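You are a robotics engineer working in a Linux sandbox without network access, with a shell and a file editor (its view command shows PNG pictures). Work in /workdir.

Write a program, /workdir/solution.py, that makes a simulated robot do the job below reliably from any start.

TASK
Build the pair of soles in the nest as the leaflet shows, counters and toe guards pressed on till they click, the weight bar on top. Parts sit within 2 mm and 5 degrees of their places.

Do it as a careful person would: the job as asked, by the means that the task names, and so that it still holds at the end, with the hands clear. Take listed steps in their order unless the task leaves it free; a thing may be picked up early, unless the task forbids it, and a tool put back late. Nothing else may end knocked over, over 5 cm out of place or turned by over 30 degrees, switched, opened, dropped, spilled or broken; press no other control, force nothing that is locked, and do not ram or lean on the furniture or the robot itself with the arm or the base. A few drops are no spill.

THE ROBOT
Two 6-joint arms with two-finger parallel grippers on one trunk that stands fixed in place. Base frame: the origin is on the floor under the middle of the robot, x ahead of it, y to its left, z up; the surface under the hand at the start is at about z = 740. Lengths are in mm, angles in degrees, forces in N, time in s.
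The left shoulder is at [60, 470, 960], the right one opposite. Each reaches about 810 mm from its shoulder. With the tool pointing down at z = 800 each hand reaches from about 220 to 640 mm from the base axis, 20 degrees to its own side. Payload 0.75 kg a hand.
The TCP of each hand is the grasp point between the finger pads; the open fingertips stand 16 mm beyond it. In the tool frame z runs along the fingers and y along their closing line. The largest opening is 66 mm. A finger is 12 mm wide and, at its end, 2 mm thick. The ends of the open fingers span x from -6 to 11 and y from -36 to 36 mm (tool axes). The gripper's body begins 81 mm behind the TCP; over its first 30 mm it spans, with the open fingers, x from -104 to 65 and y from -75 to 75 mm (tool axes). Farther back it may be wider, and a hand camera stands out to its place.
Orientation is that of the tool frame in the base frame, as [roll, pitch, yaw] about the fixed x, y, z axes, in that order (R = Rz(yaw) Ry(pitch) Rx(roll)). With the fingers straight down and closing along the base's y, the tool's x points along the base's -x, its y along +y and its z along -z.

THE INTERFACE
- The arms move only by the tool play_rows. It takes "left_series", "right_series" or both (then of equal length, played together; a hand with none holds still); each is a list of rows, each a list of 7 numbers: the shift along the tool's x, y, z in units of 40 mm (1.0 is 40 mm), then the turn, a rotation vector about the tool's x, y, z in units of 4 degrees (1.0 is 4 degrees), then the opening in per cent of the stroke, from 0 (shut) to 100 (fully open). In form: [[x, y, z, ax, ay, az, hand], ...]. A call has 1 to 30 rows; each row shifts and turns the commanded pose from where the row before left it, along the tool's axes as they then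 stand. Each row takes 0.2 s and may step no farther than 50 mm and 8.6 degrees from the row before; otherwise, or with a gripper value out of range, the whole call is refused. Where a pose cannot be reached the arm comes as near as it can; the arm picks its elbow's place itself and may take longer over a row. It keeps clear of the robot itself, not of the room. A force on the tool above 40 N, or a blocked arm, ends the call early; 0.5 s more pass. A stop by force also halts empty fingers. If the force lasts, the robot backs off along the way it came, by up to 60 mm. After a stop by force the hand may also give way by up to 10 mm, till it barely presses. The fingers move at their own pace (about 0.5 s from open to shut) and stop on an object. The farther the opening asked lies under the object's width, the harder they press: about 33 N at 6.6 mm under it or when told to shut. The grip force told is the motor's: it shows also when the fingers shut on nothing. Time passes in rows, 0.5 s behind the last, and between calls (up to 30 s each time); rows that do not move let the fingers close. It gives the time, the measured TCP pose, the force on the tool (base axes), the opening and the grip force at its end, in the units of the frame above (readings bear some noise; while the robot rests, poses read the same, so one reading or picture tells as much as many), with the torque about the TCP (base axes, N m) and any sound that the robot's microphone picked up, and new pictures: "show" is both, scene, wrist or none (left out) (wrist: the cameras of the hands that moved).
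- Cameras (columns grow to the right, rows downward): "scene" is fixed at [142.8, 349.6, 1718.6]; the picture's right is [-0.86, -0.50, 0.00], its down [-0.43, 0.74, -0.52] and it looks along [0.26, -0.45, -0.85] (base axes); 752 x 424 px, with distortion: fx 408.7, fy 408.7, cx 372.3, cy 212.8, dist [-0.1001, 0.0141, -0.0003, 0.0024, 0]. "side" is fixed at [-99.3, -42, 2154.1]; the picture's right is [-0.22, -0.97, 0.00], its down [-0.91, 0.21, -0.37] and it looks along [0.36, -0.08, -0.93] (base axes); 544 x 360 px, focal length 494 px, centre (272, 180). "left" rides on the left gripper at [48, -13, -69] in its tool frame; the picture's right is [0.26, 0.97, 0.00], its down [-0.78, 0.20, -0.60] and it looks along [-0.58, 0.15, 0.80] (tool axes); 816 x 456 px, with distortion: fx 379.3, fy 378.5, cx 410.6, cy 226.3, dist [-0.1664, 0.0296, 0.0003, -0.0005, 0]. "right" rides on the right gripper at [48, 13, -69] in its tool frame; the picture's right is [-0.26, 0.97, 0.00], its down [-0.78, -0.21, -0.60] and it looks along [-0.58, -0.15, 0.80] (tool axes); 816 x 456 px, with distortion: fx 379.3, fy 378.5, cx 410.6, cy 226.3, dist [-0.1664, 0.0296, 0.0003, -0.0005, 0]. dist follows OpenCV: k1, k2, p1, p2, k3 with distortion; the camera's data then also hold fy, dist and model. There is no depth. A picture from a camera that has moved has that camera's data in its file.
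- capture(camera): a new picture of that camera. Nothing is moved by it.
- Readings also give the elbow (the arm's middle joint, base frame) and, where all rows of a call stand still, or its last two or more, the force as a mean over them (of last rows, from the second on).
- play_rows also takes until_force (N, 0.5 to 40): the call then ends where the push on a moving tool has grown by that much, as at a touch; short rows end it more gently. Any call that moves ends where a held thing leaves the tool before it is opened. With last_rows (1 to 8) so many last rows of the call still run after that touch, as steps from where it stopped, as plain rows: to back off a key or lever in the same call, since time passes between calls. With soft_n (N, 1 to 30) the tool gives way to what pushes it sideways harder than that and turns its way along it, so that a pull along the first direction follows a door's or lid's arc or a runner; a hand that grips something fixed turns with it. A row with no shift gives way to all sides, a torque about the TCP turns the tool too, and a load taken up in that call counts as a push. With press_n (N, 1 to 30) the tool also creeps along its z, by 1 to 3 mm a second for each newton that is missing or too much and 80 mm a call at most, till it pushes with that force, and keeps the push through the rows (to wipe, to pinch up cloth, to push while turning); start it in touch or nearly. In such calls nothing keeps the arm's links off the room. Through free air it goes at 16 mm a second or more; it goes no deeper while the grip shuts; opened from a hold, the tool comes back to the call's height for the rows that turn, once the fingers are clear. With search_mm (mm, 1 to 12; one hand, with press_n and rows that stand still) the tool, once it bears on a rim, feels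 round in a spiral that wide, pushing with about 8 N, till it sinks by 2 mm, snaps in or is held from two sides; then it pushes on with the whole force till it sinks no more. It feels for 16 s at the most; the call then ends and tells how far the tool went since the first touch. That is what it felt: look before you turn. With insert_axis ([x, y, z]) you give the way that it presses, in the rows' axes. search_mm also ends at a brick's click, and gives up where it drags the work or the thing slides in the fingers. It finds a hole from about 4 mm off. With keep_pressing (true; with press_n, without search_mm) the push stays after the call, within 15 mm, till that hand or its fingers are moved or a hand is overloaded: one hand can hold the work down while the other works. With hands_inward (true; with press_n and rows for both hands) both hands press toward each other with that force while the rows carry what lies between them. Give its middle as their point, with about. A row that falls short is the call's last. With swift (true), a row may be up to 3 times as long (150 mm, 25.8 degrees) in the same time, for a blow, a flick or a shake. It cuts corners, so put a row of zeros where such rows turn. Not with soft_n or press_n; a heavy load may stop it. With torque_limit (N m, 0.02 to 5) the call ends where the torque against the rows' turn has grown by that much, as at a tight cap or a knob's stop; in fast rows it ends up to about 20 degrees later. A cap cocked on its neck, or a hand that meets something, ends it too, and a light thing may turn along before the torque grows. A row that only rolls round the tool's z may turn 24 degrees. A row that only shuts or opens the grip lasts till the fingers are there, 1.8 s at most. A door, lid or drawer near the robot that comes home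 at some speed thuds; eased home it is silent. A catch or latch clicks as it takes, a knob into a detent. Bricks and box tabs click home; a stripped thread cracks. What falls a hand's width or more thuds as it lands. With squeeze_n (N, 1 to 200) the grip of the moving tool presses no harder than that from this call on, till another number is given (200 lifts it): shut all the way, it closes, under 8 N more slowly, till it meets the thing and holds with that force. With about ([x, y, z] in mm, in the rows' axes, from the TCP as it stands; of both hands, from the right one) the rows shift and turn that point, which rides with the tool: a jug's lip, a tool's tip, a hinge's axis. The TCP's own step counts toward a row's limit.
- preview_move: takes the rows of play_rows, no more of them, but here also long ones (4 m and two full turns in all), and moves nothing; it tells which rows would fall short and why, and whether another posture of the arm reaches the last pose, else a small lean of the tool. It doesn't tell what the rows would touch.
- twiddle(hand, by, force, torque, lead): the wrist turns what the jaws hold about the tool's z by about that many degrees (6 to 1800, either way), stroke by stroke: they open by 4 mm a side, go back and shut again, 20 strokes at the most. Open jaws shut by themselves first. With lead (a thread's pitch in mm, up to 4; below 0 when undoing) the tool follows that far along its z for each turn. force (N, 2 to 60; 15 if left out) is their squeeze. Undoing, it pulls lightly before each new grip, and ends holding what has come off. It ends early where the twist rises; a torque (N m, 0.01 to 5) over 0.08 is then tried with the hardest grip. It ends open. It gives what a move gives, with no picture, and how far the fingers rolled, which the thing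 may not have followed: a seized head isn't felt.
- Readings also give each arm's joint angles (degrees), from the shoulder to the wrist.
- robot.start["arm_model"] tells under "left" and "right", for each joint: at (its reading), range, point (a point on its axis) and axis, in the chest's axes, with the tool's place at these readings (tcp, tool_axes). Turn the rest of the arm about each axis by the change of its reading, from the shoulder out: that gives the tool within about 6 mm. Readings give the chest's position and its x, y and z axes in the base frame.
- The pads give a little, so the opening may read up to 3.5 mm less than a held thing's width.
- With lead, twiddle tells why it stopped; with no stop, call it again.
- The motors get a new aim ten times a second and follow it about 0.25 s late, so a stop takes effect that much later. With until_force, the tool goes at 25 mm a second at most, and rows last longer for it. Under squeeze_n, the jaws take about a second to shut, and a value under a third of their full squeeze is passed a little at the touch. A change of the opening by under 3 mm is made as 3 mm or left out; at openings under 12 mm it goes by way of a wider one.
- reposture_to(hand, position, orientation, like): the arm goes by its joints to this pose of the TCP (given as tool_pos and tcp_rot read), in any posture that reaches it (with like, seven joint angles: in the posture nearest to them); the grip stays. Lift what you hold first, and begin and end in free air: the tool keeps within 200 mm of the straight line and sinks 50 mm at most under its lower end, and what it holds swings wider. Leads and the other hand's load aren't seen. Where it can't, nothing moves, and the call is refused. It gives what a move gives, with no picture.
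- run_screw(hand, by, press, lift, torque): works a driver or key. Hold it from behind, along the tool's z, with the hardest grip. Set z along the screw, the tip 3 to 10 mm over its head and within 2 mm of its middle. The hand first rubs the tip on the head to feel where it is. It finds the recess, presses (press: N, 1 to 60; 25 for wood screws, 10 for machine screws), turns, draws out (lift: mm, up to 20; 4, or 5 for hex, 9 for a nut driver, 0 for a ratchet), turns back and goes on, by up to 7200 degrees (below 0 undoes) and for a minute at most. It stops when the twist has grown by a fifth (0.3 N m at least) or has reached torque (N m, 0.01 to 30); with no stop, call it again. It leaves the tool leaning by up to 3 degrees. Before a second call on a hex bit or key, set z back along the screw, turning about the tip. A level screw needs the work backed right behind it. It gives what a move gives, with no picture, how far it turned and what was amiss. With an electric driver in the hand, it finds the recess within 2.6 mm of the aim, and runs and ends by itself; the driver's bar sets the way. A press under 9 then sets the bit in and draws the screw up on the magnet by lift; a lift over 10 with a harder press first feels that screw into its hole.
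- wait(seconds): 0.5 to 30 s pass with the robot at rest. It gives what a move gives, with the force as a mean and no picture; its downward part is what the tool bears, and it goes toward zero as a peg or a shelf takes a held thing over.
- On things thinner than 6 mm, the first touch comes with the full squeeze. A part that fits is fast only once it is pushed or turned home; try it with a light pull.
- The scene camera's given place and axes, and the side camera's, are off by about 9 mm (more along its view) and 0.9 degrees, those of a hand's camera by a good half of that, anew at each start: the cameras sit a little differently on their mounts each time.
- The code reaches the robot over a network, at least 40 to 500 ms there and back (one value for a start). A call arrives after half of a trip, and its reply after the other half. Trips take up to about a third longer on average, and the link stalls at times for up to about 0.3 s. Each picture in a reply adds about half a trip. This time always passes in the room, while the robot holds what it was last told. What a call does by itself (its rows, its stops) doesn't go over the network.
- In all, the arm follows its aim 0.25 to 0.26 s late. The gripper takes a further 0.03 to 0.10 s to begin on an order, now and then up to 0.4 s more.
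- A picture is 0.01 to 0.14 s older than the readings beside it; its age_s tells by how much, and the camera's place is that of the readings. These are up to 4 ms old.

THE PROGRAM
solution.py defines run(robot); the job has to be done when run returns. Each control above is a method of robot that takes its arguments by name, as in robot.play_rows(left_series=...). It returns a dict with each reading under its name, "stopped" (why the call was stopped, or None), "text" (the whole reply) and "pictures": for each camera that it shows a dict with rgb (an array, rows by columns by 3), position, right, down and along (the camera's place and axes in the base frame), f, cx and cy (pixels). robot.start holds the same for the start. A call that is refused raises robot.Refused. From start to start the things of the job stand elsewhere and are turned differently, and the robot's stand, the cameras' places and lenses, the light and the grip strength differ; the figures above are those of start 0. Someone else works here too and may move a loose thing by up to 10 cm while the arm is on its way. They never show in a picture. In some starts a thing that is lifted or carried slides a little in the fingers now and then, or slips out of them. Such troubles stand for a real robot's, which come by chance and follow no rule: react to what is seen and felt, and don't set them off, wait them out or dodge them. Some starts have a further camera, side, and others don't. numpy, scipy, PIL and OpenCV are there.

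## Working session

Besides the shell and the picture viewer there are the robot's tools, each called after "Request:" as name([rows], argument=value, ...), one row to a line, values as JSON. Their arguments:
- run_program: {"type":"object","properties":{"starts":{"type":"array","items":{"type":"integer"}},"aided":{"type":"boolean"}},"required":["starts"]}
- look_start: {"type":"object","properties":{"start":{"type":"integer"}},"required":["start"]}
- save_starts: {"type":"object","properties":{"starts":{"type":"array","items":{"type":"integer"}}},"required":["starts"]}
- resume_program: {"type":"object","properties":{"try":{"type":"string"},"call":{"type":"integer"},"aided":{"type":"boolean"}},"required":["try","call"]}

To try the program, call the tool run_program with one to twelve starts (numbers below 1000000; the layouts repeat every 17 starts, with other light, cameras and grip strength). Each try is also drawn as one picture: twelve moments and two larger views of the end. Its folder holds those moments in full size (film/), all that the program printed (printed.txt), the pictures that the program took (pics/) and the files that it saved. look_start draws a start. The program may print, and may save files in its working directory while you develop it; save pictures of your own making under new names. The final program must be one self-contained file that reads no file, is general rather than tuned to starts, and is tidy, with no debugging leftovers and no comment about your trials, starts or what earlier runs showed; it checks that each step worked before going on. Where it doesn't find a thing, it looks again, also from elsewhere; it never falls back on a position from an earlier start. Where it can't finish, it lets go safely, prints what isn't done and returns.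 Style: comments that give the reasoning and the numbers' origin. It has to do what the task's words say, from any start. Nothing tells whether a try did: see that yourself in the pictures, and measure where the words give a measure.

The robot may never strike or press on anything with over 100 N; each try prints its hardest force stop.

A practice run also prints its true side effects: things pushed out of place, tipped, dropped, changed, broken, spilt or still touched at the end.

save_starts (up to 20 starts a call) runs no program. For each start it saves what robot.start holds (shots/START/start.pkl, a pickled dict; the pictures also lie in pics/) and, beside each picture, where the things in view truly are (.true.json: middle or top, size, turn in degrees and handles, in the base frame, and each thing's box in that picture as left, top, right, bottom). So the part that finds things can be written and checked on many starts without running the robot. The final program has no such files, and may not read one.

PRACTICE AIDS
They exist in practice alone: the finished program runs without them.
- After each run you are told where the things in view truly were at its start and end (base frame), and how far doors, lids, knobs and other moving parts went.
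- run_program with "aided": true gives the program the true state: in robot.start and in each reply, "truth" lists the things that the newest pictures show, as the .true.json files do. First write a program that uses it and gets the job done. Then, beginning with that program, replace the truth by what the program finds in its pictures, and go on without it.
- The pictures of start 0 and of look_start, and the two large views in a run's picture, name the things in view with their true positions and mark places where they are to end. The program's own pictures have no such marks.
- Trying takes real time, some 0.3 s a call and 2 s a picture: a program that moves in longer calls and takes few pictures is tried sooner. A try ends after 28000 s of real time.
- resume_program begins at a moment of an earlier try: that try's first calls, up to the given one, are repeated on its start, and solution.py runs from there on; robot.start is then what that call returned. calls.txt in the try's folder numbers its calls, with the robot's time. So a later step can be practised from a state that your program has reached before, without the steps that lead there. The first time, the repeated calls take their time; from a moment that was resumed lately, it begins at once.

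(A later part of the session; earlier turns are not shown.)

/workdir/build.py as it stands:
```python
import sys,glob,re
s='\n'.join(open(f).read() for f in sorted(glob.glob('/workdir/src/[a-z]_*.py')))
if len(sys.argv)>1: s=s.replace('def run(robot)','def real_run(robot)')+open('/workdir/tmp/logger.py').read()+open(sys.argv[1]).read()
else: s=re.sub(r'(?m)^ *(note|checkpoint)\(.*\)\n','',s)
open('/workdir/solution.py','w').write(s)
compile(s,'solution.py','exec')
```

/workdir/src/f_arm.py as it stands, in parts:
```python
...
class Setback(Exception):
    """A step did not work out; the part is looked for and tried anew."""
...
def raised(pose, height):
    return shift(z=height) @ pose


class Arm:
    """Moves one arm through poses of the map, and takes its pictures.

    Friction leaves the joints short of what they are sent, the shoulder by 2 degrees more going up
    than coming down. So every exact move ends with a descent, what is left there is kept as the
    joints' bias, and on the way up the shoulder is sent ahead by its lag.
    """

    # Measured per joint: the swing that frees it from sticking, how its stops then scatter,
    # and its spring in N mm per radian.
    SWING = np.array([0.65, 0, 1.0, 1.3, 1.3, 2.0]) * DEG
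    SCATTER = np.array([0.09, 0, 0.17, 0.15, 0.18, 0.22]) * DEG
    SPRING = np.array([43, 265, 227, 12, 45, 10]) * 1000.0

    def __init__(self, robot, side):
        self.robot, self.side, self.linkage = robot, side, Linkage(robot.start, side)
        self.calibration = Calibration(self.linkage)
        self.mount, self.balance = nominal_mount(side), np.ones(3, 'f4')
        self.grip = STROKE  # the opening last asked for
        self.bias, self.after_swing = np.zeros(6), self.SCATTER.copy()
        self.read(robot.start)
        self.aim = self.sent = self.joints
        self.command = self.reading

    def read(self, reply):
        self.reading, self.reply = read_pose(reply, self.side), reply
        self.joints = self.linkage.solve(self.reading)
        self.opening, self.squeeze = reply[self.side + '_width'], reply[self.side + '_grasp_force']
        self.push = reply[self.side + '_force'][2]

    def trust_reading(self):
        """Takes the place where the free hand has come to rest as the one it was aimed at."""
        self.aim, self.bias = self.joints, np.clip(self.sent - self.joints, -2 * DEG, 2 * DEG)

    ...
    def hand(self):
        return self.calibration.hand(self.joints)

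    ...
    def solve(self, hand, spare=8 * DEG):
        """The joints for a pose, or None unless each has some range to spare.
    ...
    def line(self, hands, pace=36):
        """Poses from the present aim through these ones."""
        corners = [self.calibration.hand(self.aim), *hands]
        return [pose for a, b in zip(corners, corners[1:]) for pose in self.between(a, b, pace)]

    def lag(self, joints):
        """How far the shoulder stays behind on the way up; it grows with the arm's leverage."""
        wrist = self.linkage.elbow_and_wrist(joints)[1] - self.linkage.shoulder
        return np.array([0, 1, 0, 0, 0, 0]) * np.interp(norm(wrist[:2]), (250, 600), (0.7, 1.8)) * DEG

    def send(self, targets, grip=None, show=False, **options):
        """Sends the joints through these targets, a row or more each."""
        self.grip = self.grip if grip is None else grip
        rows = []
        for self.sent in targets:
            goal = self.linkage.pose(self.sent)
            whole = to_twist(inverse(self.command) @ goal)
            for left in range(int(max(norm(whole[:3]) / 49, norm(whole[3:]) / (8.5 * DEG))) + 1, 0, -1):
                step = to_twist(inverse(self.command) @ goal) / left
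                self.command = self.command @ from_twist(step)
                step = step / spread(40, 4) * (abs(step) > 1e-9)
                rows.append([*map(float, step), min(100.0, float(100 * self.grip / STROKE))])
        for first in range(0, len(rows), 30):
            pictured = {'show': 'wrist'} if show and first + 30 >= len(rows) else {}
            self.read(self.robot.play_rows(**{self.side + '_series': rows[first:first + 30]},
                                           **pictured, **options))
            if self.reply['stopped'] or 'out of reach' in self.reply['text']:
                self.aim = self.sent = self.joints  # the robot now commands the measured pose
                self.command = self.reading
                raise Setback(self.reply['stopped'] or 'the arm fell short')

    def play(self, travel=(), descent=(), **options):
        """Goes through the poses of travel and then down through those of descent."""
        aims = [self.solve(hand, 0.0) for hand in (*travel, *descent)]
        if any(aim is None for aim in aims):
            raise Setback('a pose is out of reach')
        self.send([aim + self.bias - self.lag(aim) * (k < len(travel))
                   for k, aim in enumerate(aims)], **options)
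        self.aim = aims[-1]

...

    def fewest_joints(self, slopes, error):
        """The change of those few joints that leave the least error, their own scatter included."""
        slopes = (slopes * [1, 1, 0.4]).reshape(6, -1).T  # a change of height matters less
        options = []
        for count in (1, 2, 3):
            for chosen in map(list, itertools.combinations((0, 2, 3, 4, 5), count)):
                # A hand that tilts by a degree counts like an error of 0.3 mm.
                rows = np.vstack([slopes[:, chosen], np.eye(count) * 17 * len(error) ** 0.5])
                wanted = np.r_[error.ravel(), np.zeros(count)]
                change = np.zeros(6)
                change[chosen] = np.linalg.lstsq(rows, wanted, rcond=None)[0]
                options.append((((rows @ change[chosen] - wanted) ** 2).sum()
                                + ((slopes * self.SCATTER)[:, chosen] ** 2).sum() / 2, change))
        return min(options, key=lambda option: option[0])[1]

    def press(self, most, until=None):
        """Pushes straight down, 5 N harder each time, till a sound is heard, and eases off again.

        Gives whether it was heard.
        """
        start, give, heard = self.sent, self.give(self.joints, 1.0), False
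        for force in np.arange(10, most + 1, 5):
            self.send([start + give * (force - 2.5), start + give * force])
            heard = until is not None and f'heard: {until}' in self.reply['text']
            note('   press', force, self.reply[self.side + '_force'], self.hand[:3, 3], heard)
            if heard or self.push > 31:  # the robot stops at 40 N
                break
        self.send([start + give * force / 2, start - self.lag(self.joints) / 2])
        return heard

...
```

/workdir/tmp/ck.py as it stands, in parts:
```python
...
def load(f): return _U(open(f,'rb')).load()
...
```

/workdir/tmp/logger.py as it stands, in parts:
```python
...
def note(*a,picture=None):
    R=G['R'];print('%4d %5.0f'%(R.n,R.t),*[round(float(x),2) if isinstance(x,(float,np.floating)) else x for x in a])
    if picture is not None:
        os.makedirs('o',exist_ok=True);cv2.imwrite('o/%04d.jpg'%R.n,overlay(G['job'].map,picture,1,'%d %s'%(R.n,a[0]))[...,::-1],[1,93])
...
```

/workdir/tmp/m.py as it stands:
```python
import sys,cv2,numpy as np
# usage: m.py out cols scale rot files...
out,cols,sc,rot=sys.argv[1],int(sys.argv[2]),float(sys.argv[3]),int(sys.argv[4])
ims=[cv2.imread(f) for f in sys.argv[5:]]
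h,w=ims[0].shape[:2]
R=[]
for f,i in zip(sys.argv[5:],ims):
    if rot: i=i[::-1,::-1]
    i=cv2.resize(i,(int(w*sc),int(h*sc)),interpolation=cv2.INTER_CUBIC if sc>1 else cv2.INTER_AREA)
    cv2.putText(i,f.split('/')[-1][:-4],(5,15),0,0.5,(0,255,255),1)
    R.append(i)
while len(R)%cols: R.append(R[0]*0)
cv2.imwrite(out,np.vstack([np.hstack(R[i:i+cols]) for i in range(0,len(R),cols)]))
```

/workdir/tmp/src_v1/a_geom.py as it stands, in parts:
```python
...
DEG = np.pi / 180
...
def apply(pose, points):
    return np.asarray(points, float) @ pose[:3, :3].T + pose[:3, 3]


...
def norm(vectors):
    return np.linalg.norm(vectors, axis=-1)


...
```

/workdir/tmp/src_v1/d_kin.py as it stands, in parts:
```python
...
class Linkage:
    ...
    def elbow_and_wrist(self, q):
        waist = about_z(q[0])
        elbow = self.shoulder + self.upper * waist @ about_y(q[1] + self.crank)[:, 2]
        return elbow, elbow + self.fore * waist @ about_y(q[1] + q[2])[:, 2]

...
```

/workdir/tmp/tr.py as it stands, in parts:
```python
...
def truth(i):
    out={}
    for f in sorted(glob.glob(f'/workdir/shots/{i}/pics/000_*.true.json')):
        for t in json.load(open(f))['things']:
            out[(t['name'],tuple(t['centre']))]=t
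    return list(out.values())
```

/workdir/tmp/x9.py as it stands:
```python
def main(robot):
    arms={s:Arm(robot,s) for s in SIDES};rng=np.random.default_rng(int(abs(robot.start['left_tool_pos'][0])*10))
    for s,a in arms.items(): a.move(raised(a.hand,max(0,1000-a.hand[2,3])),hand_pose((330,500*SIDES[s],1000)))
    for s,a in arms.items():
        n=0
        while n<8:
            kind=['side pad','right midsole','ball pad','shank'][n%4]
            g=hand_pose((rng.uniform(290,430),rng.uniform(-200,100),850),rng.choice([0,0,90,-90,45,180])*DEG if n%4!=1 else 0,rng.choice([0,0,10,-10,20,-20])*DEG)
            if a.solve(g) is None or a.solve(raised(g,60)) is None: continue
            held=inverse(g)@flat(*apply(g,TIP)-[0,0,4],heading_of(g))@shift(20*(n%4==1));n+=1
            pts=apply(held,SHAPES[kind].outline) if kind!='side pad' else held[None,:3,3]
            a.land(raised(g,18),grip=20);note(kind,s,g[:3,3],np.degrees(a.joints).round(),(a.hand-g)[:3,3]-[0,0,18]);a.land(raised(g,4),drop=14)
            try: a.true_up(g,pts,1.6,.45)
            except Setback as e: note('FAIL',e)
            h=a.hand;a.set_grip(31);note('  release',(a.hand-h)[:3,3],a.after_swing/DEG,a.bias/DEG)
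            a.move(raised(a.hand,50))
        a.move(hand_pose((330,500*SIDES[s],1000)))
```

```bash
cd /workdir && cp src/f_arm.py tmp/f_arm_v2.py && python - <<'EOF'
import re
s=open('src/f_arm.py').read()
a=s.index('class Arm:'); b=s.index('    # Measured per joint')
s=s[:a]+'''class Arm:
    """Moves one arm through poses of the map, and takes its pictures.

    Friction holds each joint still within a band round what it is sent. So a moving joint is sent
    ahead by half that band, and back into its middle at the end, lest it creep on. What is
    still left after a descent, mostly the sag, is kept as the joints' bias.
    """

'''+s[b:]
a=s.index('    def lag(self'); b=s.index('    def send(self')
s=s[:a]+'''    def band(self, joints):
        """Half the band of each joint, as measured; the shoulder's grows with the arm's leverage."""
        wrist = self.linkage.elbow_and_wrist(joints)[1] - self.linkage.shoulder
        shoulder = np.interp(norm(wrist[:2]), (250, 600), (0.45, 1.0))
        return np.array([0.14, shoulder, 0.27, 0.19, 0.3, 0.28]) * DEG

'''+s[b:]
a=s.index('    def play(self'); b=s.index('    def fewest_joints')
s=s[:a]+'''    def drive(self, aims, **options):
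        """Takes the joints through these angles, and leaves them at rest."""
        steps = np.diff([self.aim, *aims], axis=0)
        targets = [aim + self.bias + self.band(aim) * np.clip(step / (0.1 * DEG), -1, 1)
                   for aim, step in zip(aims, steps)]
        self.send([*targets, targets[-1], aims[-1] + self.bias], **options)
        self.aim = aims[-1]

    def play(self, hands, **options):
        aims = [self.solve(hand, 0.0) for hand in hands]
        if any(aim is None for aim in aims):
            raise Setback('a pose is out of reach')
        self.drive(aims, **options)

    def set_grip(self, opening, **options):
        self.send([self.sent], opening, **options)

    def move(self, *hands, **options):
        """Moves through free air."""
        self.play(self.line(hands), **options)

    def land(self, *hands, drop=20, **options):
        """Moves through free air, and comes down on the last pose from drop mm above it."""
        self.play(self.line([*hands[:-1], raised(hands[-1], drop)])
                  + [raised(hands[-1], drop * share) for share in (0.8, 0.45, 0.15, 0)], **options)
        self.trust_reading()

    def lower(self, goal, **options):
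        """Comes straight down from a landing, 4 mm a row."""
        self.play(self.line([goal], 4), **options)

    def dip(self, level):
        """Lowers the TCP to a level by the shoulder alone, which adds no sideways scatter.

        Gives whether it got there. 4 mm sent and not gone are a push of some 5 N.
        """
        slope = self.slopes(self.joints, np.zeros((1, 3)))[1, 0, 2]
        left = self.hand[2, 3] - level + 4
        while left > 0.1 and self.hand[2, 3] > level + 0.6:
            step = min(max(0.85 * (self.hand[2, 3] - level), 1.2), left)
            self.drive([self.aim - np.eye(6)[1] * step / slope])
            left -= step
            note('   dip', self.hand[2, 3] - level, self.push)
        return self.hand[2, 3] <= level + 0.6

    def true_up(self, goal, points, height, tolerance, dipping=False):
        """Brings these points of the hand over where the goal has them, height mm up, give or take 2.

        A landing scatters by a mm or two, and a joint that is sent a small step either sticks or
        jumps. So a joint is swung back and forth instead, anew until it stops well, and the
        others are left alone, since each one that moves adds its scatter. With dipping, the aim
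        allows for the slant of the dip that follows.
        """
        wanted = apply(raised(goal, height), points)
        for attempt in range(16):
            error, slopes = wanted - apply(self.hand, points), self.slopes(self.joints, points)
            slant = dipping * slopes[1] * [1, 1, 0] / -slopes[1, :, 2].mean()  # per mm of dip
            low = error[:, 2].max()
            error = (error - slant * (height - 1 - low)) * [1, 1, 0]
            miss = norm(error).max()
            note('   servo', error.mean(0)[:2], miss, -low)
            if abs(low) > 2 or miss > 4 + norm(points - points.mean(0)).max() / 50:
                self.land(raised(goal, height), drop=12)
            elif miss < tolerance + 0.03 * attempt:
                return
            else:
                change = self.fewest_joints(slopes, error + [0, 0, low])
                swung = change != 0
                target = np.where(swung, self.joints + change + self.after_swing, self.sent)
                edge = target + swung * self.band(self.joints)
                self.send([edge - self.SWING * swung, edge, edge, target])
                self.after_swing += 0.4 * swung * (target - self.joints - self.after_swing)
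                self.trust_reading()
        raise Setback('the hand does not settle')

'''+s[b:]
s=s.replace("slopes = (slopes * [1, 1, 0.4]).reshape(6, -1).T  # a change of height matters less","slopes, error = (slopes * [1, 1, 0.25]).reshape(6, -1).T, error * [1, 1, 0.25]  # height matters less")
s=s.replace("self.bias, self.after_swing = np.zeros(6), self.SCATTER.copy()","self.bias, self.after_swing = np.zeros(6), np.zeros(6)")
s=s.replace("start - self.lag(self.joints) / 2])","start])")
open('src/f_arm.py','w').write(s)
s=open('tmp/x9.py').read()
s=s.replace("a.land(raised(g,4),drop=14)","a.land(raised(g,3),drop=12)").replace("a.true_up(g,pts,1.6,.45)","a.true_up(g,pts,2.5,.45)")
open('tmp/x9.py','w').write(s)
EOF
python build.py tmp/x9.py
```

```text
(no output)
```

Request:
run_program(starts=[1,2])

```text
start 1: the program ran to its end; ended at 254 s after 134 calls; force stops 0; side effects: none; picture: runs/018_start1/film.png
truly, at the start (base frame, mm): left outsole middle [294.0, 102.0, 745.0], turned -85.0 degrees; left midsole middle [289.0, 202.0, 747.0], turned -89.0 degrees; heel cushion middle [285.0, 405.0, 744.0], turned 44.0 degrees; ball pad middle [405.0, 412.0, 744.0], turned 168.0 degrees; side pad middle [564.0, 299.0, 744.0], turned 109.0 degrees; shank middle [680.0, 178.0, 742.0], turned 97.0 degrees; left insole middle [308.0, 301.0, 752.0], turned -92.0 degrees; right outsole middle [340.0, -307.0, 745.0], turned -96.0 degrees; right midsole middle [282.0, -419.0, 747.0], turned -92.0 degrees; heel cushion middle [524.0, -215.0, 744.0], turned 38.0 degrees; ball pad middle [614.0, -384.0, 744.0], turned 32.0 degrees; side pad middle [438.0, -426.0, 744.0], turned -95.0 degrees; shank middle [503.0, -482.0, 744.0],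 turned -14.0 degrees; right insole middle [280.0, -525.0, 752.0], turned -89.0 degrees; weight bar middle [467.0, -86.0, 746.0], turned -90.0 degrees; left heel counter middle [499.0, 370.0, 757.0], turned 121.0 degrees
truly, at the end (base frame, mm): left outsole middle [294.0, 102.0, 745.0], turned -85.0 degrees; left midsole middle [289.0, 202.0, 747.0], turned -89.0 degrees; heel cushion middle [285.0, 405.0, 744.0], turned 44.0 degrees; ball pad middle [405.0, 412.0, 744.0], turned 168.0 degrees; side pad middle [564.0, 299.0, 744.0], turned 109.0 degrees; shank middle [680.0, 178.0, 742.0], turned 97.0 degrees; left insole middle [308.0, 301.0, 752.0], turned -92.0 degrees; right outsole middle [340.0, -307.0, 745.0], turned -96.0 degrees; right midsole middle [282.0, -419.0, 747.0], turned -92.0 degrees; heel cushion middle [524.0, -215.0, 744.0], turned 38.0 degrees; ball pad middle [614.0, -384.0, 744.0], turned 32.0 degrees; side pad middle [438.0, -426.0, 744.0], turned -95.0 degrees; shank middle [503.0, -482.0, 744.0], turned -14.0 degrees; right insole middle [280.0, -525.0, 752.0], turned -89.0 degrees; weight bar middle [467.0, -86.0, 746.0], turned -90.0 degrees; left heel counter middle [499.0, 370.0, 757.0], turned 121.0 degrees

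start 2: the program ran to its end; ended at 289 s after 135 calls; force stops 0; side effects: none; picture: runs/018_start2/film.png
truly, at the start (base frame, mm): left outsole middle [368.0, 104.0, 745.0], turned -78.0 degrees; left midsole middle [359.0, 221.0, 747.0], turned -95.0 degrees; heel cushion middle [621.0, 342.0, 744.0], turned 2.0 degrees; ball pad middle [577.0, 89.0, 744.0], turned 71.0 degrees; side pad middle [662.0, 150.0, 744.0], turned 7.0 degrees; shank middle [317.0, 369.0, 742.0], turned 77.0 degrees; left insole middle [343.0, 313.0, 752.0], turned -90.0 degrees; right outsole middle [332.0, -317.0, 745.0], turned -99.0 degrees; right midsole middle [327.0, -429.0, 747.0], turned -91.0 degrees; heel cushion middle [609.0, -442.0, 744.0], turned -138.0 degrees; ball pad middle [475.0, -418.0, 744.0], turned -166.0 degrees; side pad middle [518.0, -414.0, 744.0], turned 105.0 degrees; shank middle [591.0, -236.0, 742.0], turned 99.0 degrees; right insole middle [338.0, -524.0, 752.0], turned -94.0 degrees; weight bar middle [515.0, -159.0, 746.0], turned -92.0 degrees; left heel counter middle [732.0, 164.0, 757.0], turned -174.0 degrees
truly, at the end (base frame, mm): left outsole middle [368.0, 104.0, 745.0], turned -78.0 degrees; left midsole middle [359.0, 221.0, 747.0], turned -95.0 degrees; heel cushion middle [621.0, 342.0, 744.0], turned 2.0 degrees; ball pad middle [577.0, 89.0, 744.0], turned 71.0 degrees; side pad middle [662.0, 150.0, 744.0], turned 7.0 degrees; shank middle [317.0, 369.0, 742.0], turned 77.0 degrees; left insole middle [343.0, 313.0, 752.0], turned -90.0 degrees; right outsole middle [332.0, -317.0, 745.0], turned -99.0 degrees; right midsole middle [327.0, -429.0, 747.0], turned -91.0 degrees; heel cushion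 middle [609.0, -442.0, 744.0], turned -138.0 degrees; ball pad middle [475.0, -418.0, 744.0], turned -166.0 degrees; side pad middle [518.0, -414.0, 744.0], turned 105.0 degrees; shank middle [591.0, -236.0, 742.0], turned 99.0 degrees; right insole middle [338.0, -524.0, 752.0], turned -94.0 degrees; weight bar middle [515.0, -159.0, 746.0], turned -92.0 degrees; left heel counter middle [732.0, 164.0, 757.0], turned -174.0 degrees
```

```bash
cd /workdir && cut -c1-150 runs/018_start1/out.txt | head -120; for s in 1 2; do grep -c servo runs/018_start$s/out.txt; grep FAIL runs/018_start$s/out.txt;  grep release runs/018_start$s/out.txt | cut -c1-45; done
```

```text
   4    14 side pad left [364.26  31.68 850.  ] [-55.  41.  64.  -0.  75. 125.] [ 0.24  1.62 -0.9 ]
   5    16    servo [0.33 0.19] 0.38 2.5
   6    18    servo [0.16 1.38] 1.39 0.2
   7    20    servo [ 0.2  -0.92] 0.94 0.4
   8    21    servo [-0.61  0.62] 0.87 -0.19
   9    22    servo [ 1.5  -2.19] 2.65 -1.42
  10    24    servo [-1.01  0.96] 1.39 0.21
  11    26    servo [-0.77  0.53] 0.94 0.4
  12    27    servo [ 0.09 -1.1 ] 1.1 0.4
  13    29    servo [-0.24 -0.54] 0.59 -1.0
  14    30   release [-0.1  0.1 -0.1] [ 0.    0.    0.   -0.05 -0.09 -0.1 ] [-0.02  0.02 -0.01 -0.12  0.03  0.03]
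  17    39 right midsole left [326.14  52.23 850.  ] [-51.  43.  63. -16.  87. -49.] [-0.64 -0.93 -0.4 ]
  18    41    servo [0.44 0.36] 0.69 1.7
  19    43    servo [0.47 0.38] 0.69 1.59
  20    44    servo [0.27 0.35] 0.5 1.49
  21    45   release [ 0.5  0.7 -0.2] [ 0.    0.    0.    0.13 -0.09 -0.1 ] [ 0.05 -0.02  0.18  0.25 -0.1   0.02]
  23    51 ball pad left [380.31  65.74 850.  ] [ -56.   52.   46.   11.   99. -146.] [-0.21  0.16 -0.3 ]
  24    53    servo [-0.05  0.37] 0.4 -0.95
  25    54   release [0. 0. 0.] [ 0.    0.    0.    0.13 -0.09 -0.1 ] [ 0.12 -0.33  0.39  0.13 -0.17 -0.  ]
  27    59 shank left [350.57 -97.24 850.  ] [ -60.   55.   41.  -10.   67. -147.] [ 0.63  2.14 -3.3 ]
  28    62    servo [-1.04  0.66] 1.27 4.08
  29    64    servo [1.09 0.23] 1.13 -3.6
  30    66    servo [ 0.96 -1.7 ] 1.95 -6.32
  31    68    servo [-0.69 -0.04] 0.7 2.88
  32    70    servo [-0.31  2.22] 2.28 4.94
  33    72    servo [ 0.44 -3.23] 3.29 -7.75
  34    74    servo [-0.79  1.89] 2.11 5.55
  35    76    servo [ 1.04 -0.64] 1.26 -1.33
  36    78    servo [-0.92 -1.43] 1.76 -1.29
  37    79    servo [-0.29 -0.34] 0.6 -0.9
  38    80   release [ 0.  -0.5  0.2] [ 0.    0.    0.   -0.14 -0.26  0.03] [ 0.07 -0.44  0.03 -0.25 -0.22  0.23]
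  40    86 side pad left [317.26  18.1  850.  ] [-60.  38.  69.  -0.  73. -60.] [ 0.74 -1.6   3.2 ]
  41    88    servo [ 0.46 -0.9 ] 1.01 0.2
  42    90    servo [-0.21  0.4 ] 0.45 0.69
  43    91   release [-0.   0.1  0.3] [ 0.    0.    0.   -0.14 -0.25  0.03] [ 0.07 -0.01 -0.09 -0.2  -0.25  0.22]
  45    95 right midsole left [367.81  60.44 850.  ] [-53.  37.  72.  -0.  71. -53.] [-0.81 -1.74  0.9 ]
  46    97    servo [ 0.17 -0.43] 0.62 0.86
  47    98    servo [ 0.07 -1.06] 1.23 1.31
  48   100    servo [-0.13  1.05] 1.05 1.57
  49   102    servo [0.24 0.98] 1.34 1.39
  50   103    servo [ 0.48 -1.03] 1.14 1.27
  51   104    servo [-0.86  0.51] 1.0 1.59
  52   106    servo [0.38 0.48] 0.76 1.46
  53   108    servo [0.01 0.14] 0.31 2.04
  54   110    servo [0.01 0.28] 0.61 -0.3
  55   111   release [ 0.1 -0.  -0.8] [ 0.    0.    0.    0.11 -0.2   0.14] [ 0.13  0.19 -0.    0.07 -0.18  0.37]
  57   114 ball pad left [358.46  52.43 850.  ] [-54.  37.  71.  -0.  71. -54.] [ 1.14  0.37 -1.4 ]
  58   117    servo [0.06 0.87] 0.9 0.69
  59   118    servo [-0.34 -0.38] 0.59 0.98
  60   120    servo [-0.78 -0.15] 0.85 0.95
  61   121    servo [-0.48  0.19] 0.56 0.86
  62   123    servo [-0.58 -0.1 ] 0.61 0.16
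  63   124    servo [-0.01 -0.  ] 0.01 0.23
  64   125   release [-0.  -0.1  0.1] [ 0.    0.    0.   -0.03 -0.31  0.1 ] [ 0.06 -0.01  0.04 -0.02 -0.21  0.15]
  66   129 shank left [374.8   90.43 850.  ] [-54.  30.  85.   9.  59. -58.] [-0.5   0.07 -1.3 ]
  67   131    servo [0.3  1.57] 1.67 2.65
  68   133    servo [ 0.6  -1.38] 1.66 0.16
  69   135    servo [-0.17  0.26] 0.32 -0.2
  70   136   release [-0.2  0.  -0.3] [ 0.    0.    0.   -0.03 -0.24  0.02] [ 0.19  0.11 -0.01  0.08 -0.14 -0.1 ]
  73   146 side pad right [291.27 -81.74 850.  ] [58. 33. 81.  2. 77. 13.] [ 1.53 -0.26 -3.9 ]
  74   148    servo [0.32 0.62] 0.69 1.08
  75   149    servo [-0.3  -0.06] 0.31 0.86
  76   150   release [ 0.  -0.4  0.1] [ 0.    0.    0.    0.    0.01 -0.14] [-0.11 -0.38 -0.05  0.75  0.02 -0.34]
  78   155 right midsole right [ 385.99 -106.98  850.  ] [51. 28. 87. -9. 58. 56.] [ 0.71 -0.22  1.2 ]
  79   157    servo [-0.54 -0.72] 1.16 0.78
  80   159    servo [1.03 1.15] 1.7 -1.24
  81   160    servo [1.   0.42] 1.82 -0.54
  82   162    servo [-0.65  2.  ] 2.53 -0.43
  83   163    servo [-0.64  1.08] 1.28 -0.21
  84   165    servo [-1.89  0.81] 2.26 -0.66
  85   166    servo [-0.14  0.74] 0.81 -0.46
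  86   168    servo [0.43 1.06] 1.43 -0.62
  87   169    servo [-0.88 -0.48] 1.47 -0.48
  88   171    servo [0.23 0.88] 1.02 -0.37
  89   172    servo [-0.31  0.24] 0.46 -0.28
  90   173   release [0.1 0.2 0. ] [ 0.    0.    0.    0.77 -0.37 -0.51] [-0.12 -0.44  0.17  0.86 -0.43 -0.56]
  92   177 ball pad right [ 387.94 -116.96  850.  ] [50. 27. 89. -9. 57. 55.] [-0.34  2.16  1.5 ]
  93   179    servo [-0.22  1.01] 1.07 -0.83
  94   180    servo [-0.02  0.1 ] 0.19 -0.83
  95   181   release [-0.1 -0.1  0. ] [ 0.    0.    0.    0.79 -0.34 -0.51] [-0.11 -0.44  0.25  0.82 -0.3  -0.44]
  97   186 shank right [310.32 -83.09 850.  ] [58. 22. 98. -3. 50. 15.] [-0.12  0.09  1.2 ]
  98   188    servo [-0.26  0.18] 0.39 1.08
  99   189   release [ 0.  -0.3 -0.1] [ 0.    0.    0.    0.79 -0.34 -0.51] [-0.07 -0.04 -0.05  0.8   0.01 -0.37]
 101   194 side pad right [ 360.26 -198.59  850.  ] [ 42.  18. 104.   0.  58.  42.] [-0.96  1.79  1.  ]
 102   196    servo [-0.77  0.81] 1.12 0.6
 103   198    servo [ 0.43 -0.31] 0.53 0.61
 104   199    servo [-0.3   0.11] 0.32 0.4
 105   201   release [-0.   0.1  0. ] [ 0.    0.    0.    0.73 -0.34 -0.6 ] [-0.08  0.02  0.05  0.73 -0.04 -0.73]
 107   205 right midsole right [ 382.23 -146.47  850.  ] [45. 27. 90.  0. 64. 44.] [-0.23 -0.03 -2.  ]
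 108   207    servo [-0.5  -0.47] 0.69 0.56
 109   208    servo [-0.2  -0.27] 0.34 -0.74
 110   209   release [-0.6 -0.4  0.1] [ 0.    0.    0.    0.73 -0.17 -0.6 ] [-0.08 -0.4   0.11  0.66  0.08 -0.2 ]
 112   215 ball pad right [341.07  18.71 850.  ] [ 56.  36.  75.  13.  53. 140.] [-0.27 -2.21 -0.9 ]
 113   217    servo [-0.75 -1.65] 1.83 0.76
 114   219    servo [-0.53  1.13] 1.31 -0.61
 115   220    servo [-0.74  0.01] 0.79 -0.14
 116   222    servo [-0.63 -0.33] 0.78 -0.29
 117   223    servo [-0.35 -0.06] 0.45 -1.26
 118   225   release [-0.1 -0.  -0.1] [ 0.    0.    0.    1.    0.04 -0.48] [-0.09 -0.5  -0.1   0.96  0.38 -0.31]
 120   229 shank right [411.14  27.97 850.  ] [ 51.  48.  55.  14.  63. 136.] [-1.64 -0.47 -0.9 ]
 121   231    servo [0.74 0.74] 1.04 3.08
 122   233    servo [-1.03  0.07] 1.05 -1.91
 123   234    servo [1.8  0.27] 1.83 -1.8
 124   236    servo [0.59 0.27] 0.74 -1.67
 125   237    servo [ 0.51 -0.06] 0.59 -1.58
 126   239    servo [ 0.31 -0.92] 1.01 -1.54
 127   240    servo [-0.68  0.07] 0.76 -1.62
 128   242    servo [-0.92 -0.26] 1.01 -1.34
 129   243    servo [ 0.26 -0.92] 0.97 -1.13
 130   245    servo [ 1.07 -0.02] 1.25 -0.67
 131   246    servo [0.3  0.07] 0.46 -0.85
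 132   248   release [-0.1 -0.1 -0.1] [ 0.    0.   -0.12  0.67 -0.05 -0.2 ] [-0.04 -0.55 -0.07  0.63 -0.05 -0.09]
cpu 0.581226325 sim 253.5
80
  14    30   release [-0.1  0.1 -0.1] [ 0.   
  21    45   release [ 0.5  0.7 -0.2] [ 0.   
  25    54   release [0. 0. 0.] [ 0.    0.   
  38    80   release [ 0.  -0.5  0.2] [ 0.   
  43    91   release [-0.   0.1  0.3] [ 0.   
  55   111   release [ 0.1 -0.  -0.8] [ 0.   
  64   125   release [-0.  -0.1  0.1] [ 0.   
  70   136   release [-0.2  0.  -0.3] [ 0.   
  76   150   release [ 0.  -0.4  0.1] [ 0.   
  90   173   release [0.1 0.2 0. ] [ 0.    0.
  95   181   release [-0.1 -0.1  0. ] [ 0.   
  99   189   release [ 0.  -0.3 -0.1] [ 0.   
 105   201   release [-0.   0.1  0. ] [ 0.   
 110   209   release [-0.6 -0.4  0.1] [ 0.   
 118   225   release [-0.1 -0.  -0.1] [ 0.   
 132   248   release [-0.1 -0.1 -0.1] [ 0.   
82
  11    27   release [ 0.1 -0.   1.1] [ 0.   
  16    39   release [-0.4 -0.2 -0.3] [ 0.   
  20    48   release [0.3 0.4 0. ] [ 0.    0.
  29    66   release [ 0.  -0.  -0.2] [ 0.   
  41    89   release [ 0.1 -0.1  0.2] [ 0.   
  56   120   release [0.  0.1 0.2] [ 0.    0.
  62   131   release [-0.   0.  -0.1] [ 0.   
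  68   145   release [ 0.5  0.2 -0.1] [ 0.   
  78   168   release [-0.3  0.2  0. ] [ 0.   
  84   180   release [-0.1  0.  -0.1] [ 0.   
  95   202   release [0.1 0.5 0. ] [ 0.    0.
 102   216   release [-0.2 -0.1  0.1] [ 0.   
 108   230   release [-0.1 -0.3  0.1] [ 0.   
 114   246   release [-0.4 -0.7  0.5] [ 0.   
 124   266   release [-0.3  0.2  0. ] [ 0.   
 133   283   release [ 0.1  0.3 -0.1] [ 0.   
```

```bash
cd /workdir && grep -h "##" runs/0*/out.txt | sed 's/[0-9.]\+/N/g' | sort | uniq -c | sort -rn | head -20; cat tmp/w1.py tmp/t.py tmp/ck.py tmp/dev.py; ls shots | tr '\n' ' '; python - <<'EOF'
import json,glob
d=json.load(open(sorted(glob.glob('/workdir/shots/0/*/*.true.json')+glob.glob('/workdir/shots/0/*.true.json'))[0]))
print(json.dumps(d)[:1500])
EOF
```

```text
      5    ## heard: snap
      3    ## stopped stopped in row N (right hand): the force on the tool passed its limit at N N (the readings are from after the stop); the commanded pose is now the measured one
      3    ## stopped stopped in row N (left hand): the force on the tool passed its limit at N N (the readings are from after the stop); the commanded pose is now the measured one
      1    ## stopped stopped in row N (right hand): the force on the tool changed by as much as was asked; the commanded pose now lies on the row's line, as far along as the tool got
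      1    ## stopped stopped in row N (right hand): the arm was blocked (arm near the robot's body); the commanded pose is now the measured one
      1    ## stopped stopped in row N (left hand): the force on the tool changed by as much as was asked; the commanded pose now lies on the row's line, as far along as the tool got
exec(open('/workdir/tmp/ck.py').read())
ims=[]
for run,ck,n,kind,foot in [('runs/012_start5','0255',263,'toe guard','left'),('runs/012_start5','0291',303,'heel counter','left'),('runs/012_start5','0274',281,'toe guard','right'),('runs/012_start5','0314',322,'heel counter','right')]:
    B=load(glob.glob(f'{run}/ck/{ck}*')[0]);S,L=pickle.load(open(run+'/log.pkl','rb'))
    t=next(p for p in B.parts if p.name==foot+' '+kind)
    c,a,g,k=Planner(B,t).best(t.pose,[raised(B.seat(kind,foot),short_of(kind))])
    p=pic_of(run,B,n);B.map.put(t,inverse(g.hand),spread(1,1),a);cam=B.map.camera(p);t0=time.time()
    res=[]
    for tw in [np.zeros(6)]+[s*d for s in (-1,1) for d in np.eye(6)*spread(3,8)]:
        guess=a.hand@shift(*TIP)@from_twist(tw)@shift(*-TIP)@t.value
        s=Sighting(p,cam,t,guess,spread(4,10),[]);res.append((s.share,s.hits,s.edges.expected,s.pose))
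    res.sort(key=lambda r:-r[0]);print(kind,foot,a.side,np.degrees(np.arcsin(g.hand[2,0])),time.time()-t0)
    for r in res[:5]:
        F=g.hand@shift(*TIP);F[:3,:3]=about_z(heading_of(g.hand))
        print('  ',r[1:3],to_twist(inverse(F)@inverse(t.pose)@r[3]@F)/spread(1,1))
    t.value=inverse(a.hand)@res[0][3];ims.append(_ov(B.map,p))
mont(ims,2)
exec(open('/workdir/tmp/ck.py').read())
for f in sys.argv[1:]:
  B=load(f) if 'ck' in f else pickle.load(open(f,'rb'));t0=time.time();B.__class__=Job;B.built={};print('\n',f,B.nest.pose[:2,3])
  for t in B.map.things: t.shape=SHAPES[t.name]
  for (kind,foot),t in zip(ORDER,B.parts):
    if t not in B.map.things: print('missing',t.name,end='; ');continue
    for o in B.lying_on(B.nest)+B.lying_on(t):
        c,a,g,spot=Planner(B,o).by_way_of_table(o.pose);print('aside',o.name,'%.0f'%c,a and spot[:2,3],end='; ')
        if a: o.value=spot
    P=Planner(B,t);goals=[B.seat(kind,foot)@T for T in turns_of(kind)]
    c,a,g,k=P.best(t.pose,[raised(x,short_of(kind)) for x in goals]);txt='%s:%.0f'%(kind[:6],c)
    if a: txt+='%s%+.0f'%(a.side[0],np.degrees(np.arcsin(g.hand[2,0])))
    if c>9:
        c2,a,g,spot=P.by_way_of_table(t.pose,[raised(x,short_of(kind)) for x in goals]);txt+='/via %.0f'%c2
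        if a is None: txt+=str(t.pose[:3,3].round())
    print(txt,end='; ');old=t.pose;t.value=goals[k or 0];B.built[kind,foot]=t
    B.bare|=grown((heights([NS(shape=t.shape,pose=old)])>TABLE).astype('u1'),15)>0
  print('%.0fs'%(time.time()-t0))
exec(open('/workdir/tmp/dev.py').read());_ov=overlay;exec(open('/workdir/tmp/logger.py').read())
def load(f): return _U(open(f,'rb')).load()
def pic_of(run,B,n,side=None):
    S,L=pickle.load(open(run+'/log.pkl','rb'));fs=[f for f in sorted(glob.glob(run+'/pics/*.png'),key=lambda f:(int(os.path.basename(f).split('_')[0]),f)) if '/000_' not in f]
    ks=[(m,c) for m,(_,_,r) in enumerate(L,1) for c in sorted(r.get('pictures') or {})];fs=fs[len(fs)-len(ks):]
    (m,side),f=next(x for x in zip(ks,fs) if x[0][0]==n);a=B.arms[side]
    r=next(r for _,_,r in L[n-1::-1] if side+'_width' in r);a.read(dict(r,pictures={}))
    return Picture(a,cv2.imread(f)[...,::-1],a.joints,a.opening)
import sys,pickle,time,json,glob,types
for _f in sorted(glob.glob('/workdir/src/[a-'+globals().get('UPTO','z')+']_*.py')): exec(compile(open(_f).read(),_f,'exec'))
sys.path.insert(0,'/workdir/tmp');from tr import truth
from scipy.spatial.transform import Rotation as Rot
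np.set_printoptions(precision=2,suppress=True,linewidth=200)
_,FX,_=pickle.load(open('/workdir/tmp/fing2.pkl','rb'))
def mont(ims,cols,fn='/workdir/tmp/a.png',sc=1):
    ims=[cv2.resize(np.clip(i,0,255).astype('u1'),None,fx=sc,fy=sc,interpolation=cv2.INTER_AREA if sc<1 else cv2.INTER_CUBIC) for i in ims]
    while len(ims)%cols: ims.append(ims[0]*0)
    cv2.imwrite(fn,np.vstack([np.hstack(ims[i:i+cols]) for i in range(0,len(ims),cols)])[...,::-1])
def overlay(W,pic,sc=1,text='',crop=None):
    im=cv2.resize((np.sqrt(np.clip(pic.image,0,255)/255)*255).astype('u1'),None,fx=sc,fy=sc,interpolation=cv2.INTER_CUBIC);cam=W.camera(pic);scene=[(t,cam@W.seen(pic,t)) for t in W.things];lab=pic.draw(cam,scene)
    big=cv2.resize(lab//2,None,fx=sc,fy=sc,interpolation=cv2.INTER_NEAREST)
    for k,t in enumerate(W.things):
        e=pic.edges(cam,scene,lab,k,3);seen=W.seen(pic,t)
        for u,m in zip(project(apply(seen,e.points)),e.misses(seen)): cv2.circle(im,tuple(np.rint((u+.5)*sc-.5).astype(int)),1,(0,255,0) if abs(m)<1 else (255,0,0),-1)
        if len(e.points)<.5*e.expected or not e.expected:
            cs,_=cv2.findContours((big==k+1).astype('u1'),cv2.RETR_LIST,cv2.CHAIN_APPROX_NONE);cv2.drawContours(im,cs,-1,(255,0,255),1)
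    if crop: im=im[crop[0]*sc:crop[1]*sc,crop[2]*sc:crop[3]*sc].copy()
    cv2.putText(im,text,(5,20),0,.6,(255,255,0),2)
    return im
NS=types.SimpleNamespace
0 1 10 11 12 13 14 15 16 2 3 4 5 6 7 8 9 {"time_s": 0.0, "things": [{"name": "left outsole", "centre": [332.0, 20.0, 745.0], "size": [78.0, 201.0, 10.0], "yaw": -86.0, "tilt": 0, "foot_top_z": [740.0, 750.0], "box": [328, -46, 455, 135]}, {"name": "left midsole", "centre": [360.0, 123.0, 747.0], "size": [68.0, 191.0, 14.0], "yaw": -88.0, "tilt": 0, "foot_top_z": [740.0, 754.0], "box": [439, -43, 591, 193]}, {"name": "heel cushion", "centre": [560.0, 45.0, 744.0], "size": [30.0, 30.0, 8.0], "yaw": -98.0, "tilt": 0, "foot_top_z": [740.0, 748.0], "box": [341, 235, 370, 261]}, {"name": "ball pad", "centre": [313.0, 287.0, 744.0], "size": [21.0, 36.0, 8.0], "yaw": -50.0, "tilt": 0, "foot_top_z": [740.0, 748.0], "box": [674, 83, 703, 126]}, {"name": "side pad", "centre": [523.0, 235.0, 744.0], "size": [21.0, 21.0, 8.0], "yaw": -115.0, "tilt": 0, "foot_top_z": [740.0, 748.0], "box": [523, 256, 532, 273]}, {"name": "shank", "centre": [449.0, -81.0, 754.0], "size": [14.0, 52.0, 4.0], "yaw": -1.0, "tilt": 0, "foot_top_z": [752.0, 756.0], "box": [206, 102, 266, 127]}, {"name": "left insole", "centre": [343.0, 213.0, 752.0], "size": [68.0, 191.0, 4.0], "yaw": -90.0, "tilt": 0, "foot_top_z": [750.0, 754.0], "box": [532, -19, 701, 203]}, {"name": "right outsole", "centre": [354.0, -416.0, 745.0], "size": [78.0, 201.0, 10.0], "yaw": -93.0, "tilt": 0, "foot_top_z": [740.0, 750.0]}, {"name": "right midsole", "centre": [322.0, -526.0, 747.0], "size": [68.0, 191.0, 14.0], "yaw": -87.0, "tilt": 0, "foot_top_z": [740.0, 754.0]}, {"name"
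```

```bash
cd /workdir && cat tmp/tr.py; python - <<'EOF'
import sys;sys.path.insert(0,'tmp')
from tr import truth
import numpy as np
for s in range(17):
    T=truth(s)
    T=T if isinstance(T,list) else list(T.values())
    if s==0: print([t['name'] for t in T])
    out=[]
    for t in T:
        c=np.array(t['centre']);d=min(np.hypot(c[0]-60,c[1]-y) for y in (470,-470))
        if d>600 or (t['name']=='shank' and c[2]>743) : out.append('%s %s d%d t%d'%(t['name'],c.astype(int).tolist(),d,t.get('tilt',0)))
        if t['name']=='nest': out.append('NEST %s %d'%(c.astype(int).tolist(),t['yaw']))
    print(s,len(T),'; '.join(out))
EOF
```

```text
import json,glob
def truth(i):
    out={}
    for f in sorted(glob.glob(f'/workdir/shots/{i}/pics/000_*.true.json')):
        for t in json.load(open(f))['things']:
            out[(t['name'],tuple(t['centre']))]=t
    return list(out.values())
['left outsole', 'left midsole', 'heel cushion', 'ball pad', 'side pad', 'shank', 'left insole', 'right outsole', 'right midsole', 'heel cushion', 'ball pad', 'side pad', 'shank', 'right insole', 'weight bar', 'left heel counter']
0 16 heel cushion [560, 45, 744] d656 t0; shank [449, -81, 754] d550 t0; shank [465, -517, 750] d407 t0; left heel counter [639, 33, 757] d725 t0
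1 16 shank [680, 178, 742] d685 t0; shank [503, -482, 744] d443 t5
2 16 ball pad [577, 89, 744] d642 t0; side pad [662, 150, 744] d681 t0; left heel counter [732, 164, 757] d738 t0
3 16 heel cushion [587, 152, 744] d615 t0; shank [341, -262, 751] d349 t6; left heel counter [654, 245, 757] d635 t0
4 16 shank [305, -204, 750] d361 t22; weight bar [470, -5, 746] d619 t0
5 16 ball pad [652, 151, 744] d672 t0; left heel counter [530, 81, 757] d610 t0
6 16 side pad [676, 324, 744] d633 t0; shank [411, -46, 753] d550 t7; weight bar [470, -5, 746] d619 t0
7 16 ball pad [582, 76, 744] d654 t0; shank [291, -276, 746] d301 t0; weight bar [520, -55, 746] d619 t0
8 16 side pad [665, 281, 744] d633 t0; shank [358, 63, 754] d504 t0; heel cushion [670, -319, 744] d628 t0; weight bar [476, -37, 746] d600 t0
9 16 heel cushion [696, 138, 744] d717 t0; shank [603, 209, 742] d602 t0
10 16 ball pad [560, 94, 744] d625 t0; shank [623, 99, 742] d674 t0; left heel counter [598, 176, 757] d613 t0
11 16 heel cushion [659, 229, 744] d645 t0; shank [636, 282, 742] d605 t0; ball pad [660, -330, 744] d616 t0
12 16 heel cushion [681, 433, 744] d622 t0; heel cushion [593, -110, 744] d643 t0; weight bar [520, 45, 746] d626 t0
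13 16 weight bar [470, -5, 746] d619 t0
14 16 ball pad [528, -50, 744] d628 t0; shank [350, -302, 754] d335 t0
15 16 side pad [610, 213, 744] d607 t0; shank [442, 74, 750] d550 t18; shank [409, -191, 754] d446 t0
16 16 side pad [648, -323, 744] d606 t0; shank [651, -253, 742] d629 t0; weight bar [520, 45, 746] d626 t0; left heel counter [660, 304, 757] d622 t0
```

```bash
cd /workdir && python tmp/m.py tmp/a.png 3 0.8 0 shots/{0,1,2,4,9,12}/pics/000_scene.png 2>&1 | tail -2; ls shots/0/pics
```

```text
000_left.json
000_left.png
000_left.true.json
000_right.json
000_right.png
000_right.true.json
000_scene.json
000_scene.png
000_scene.true.json
000_side.json
000_side.png
000_side.true.json
```

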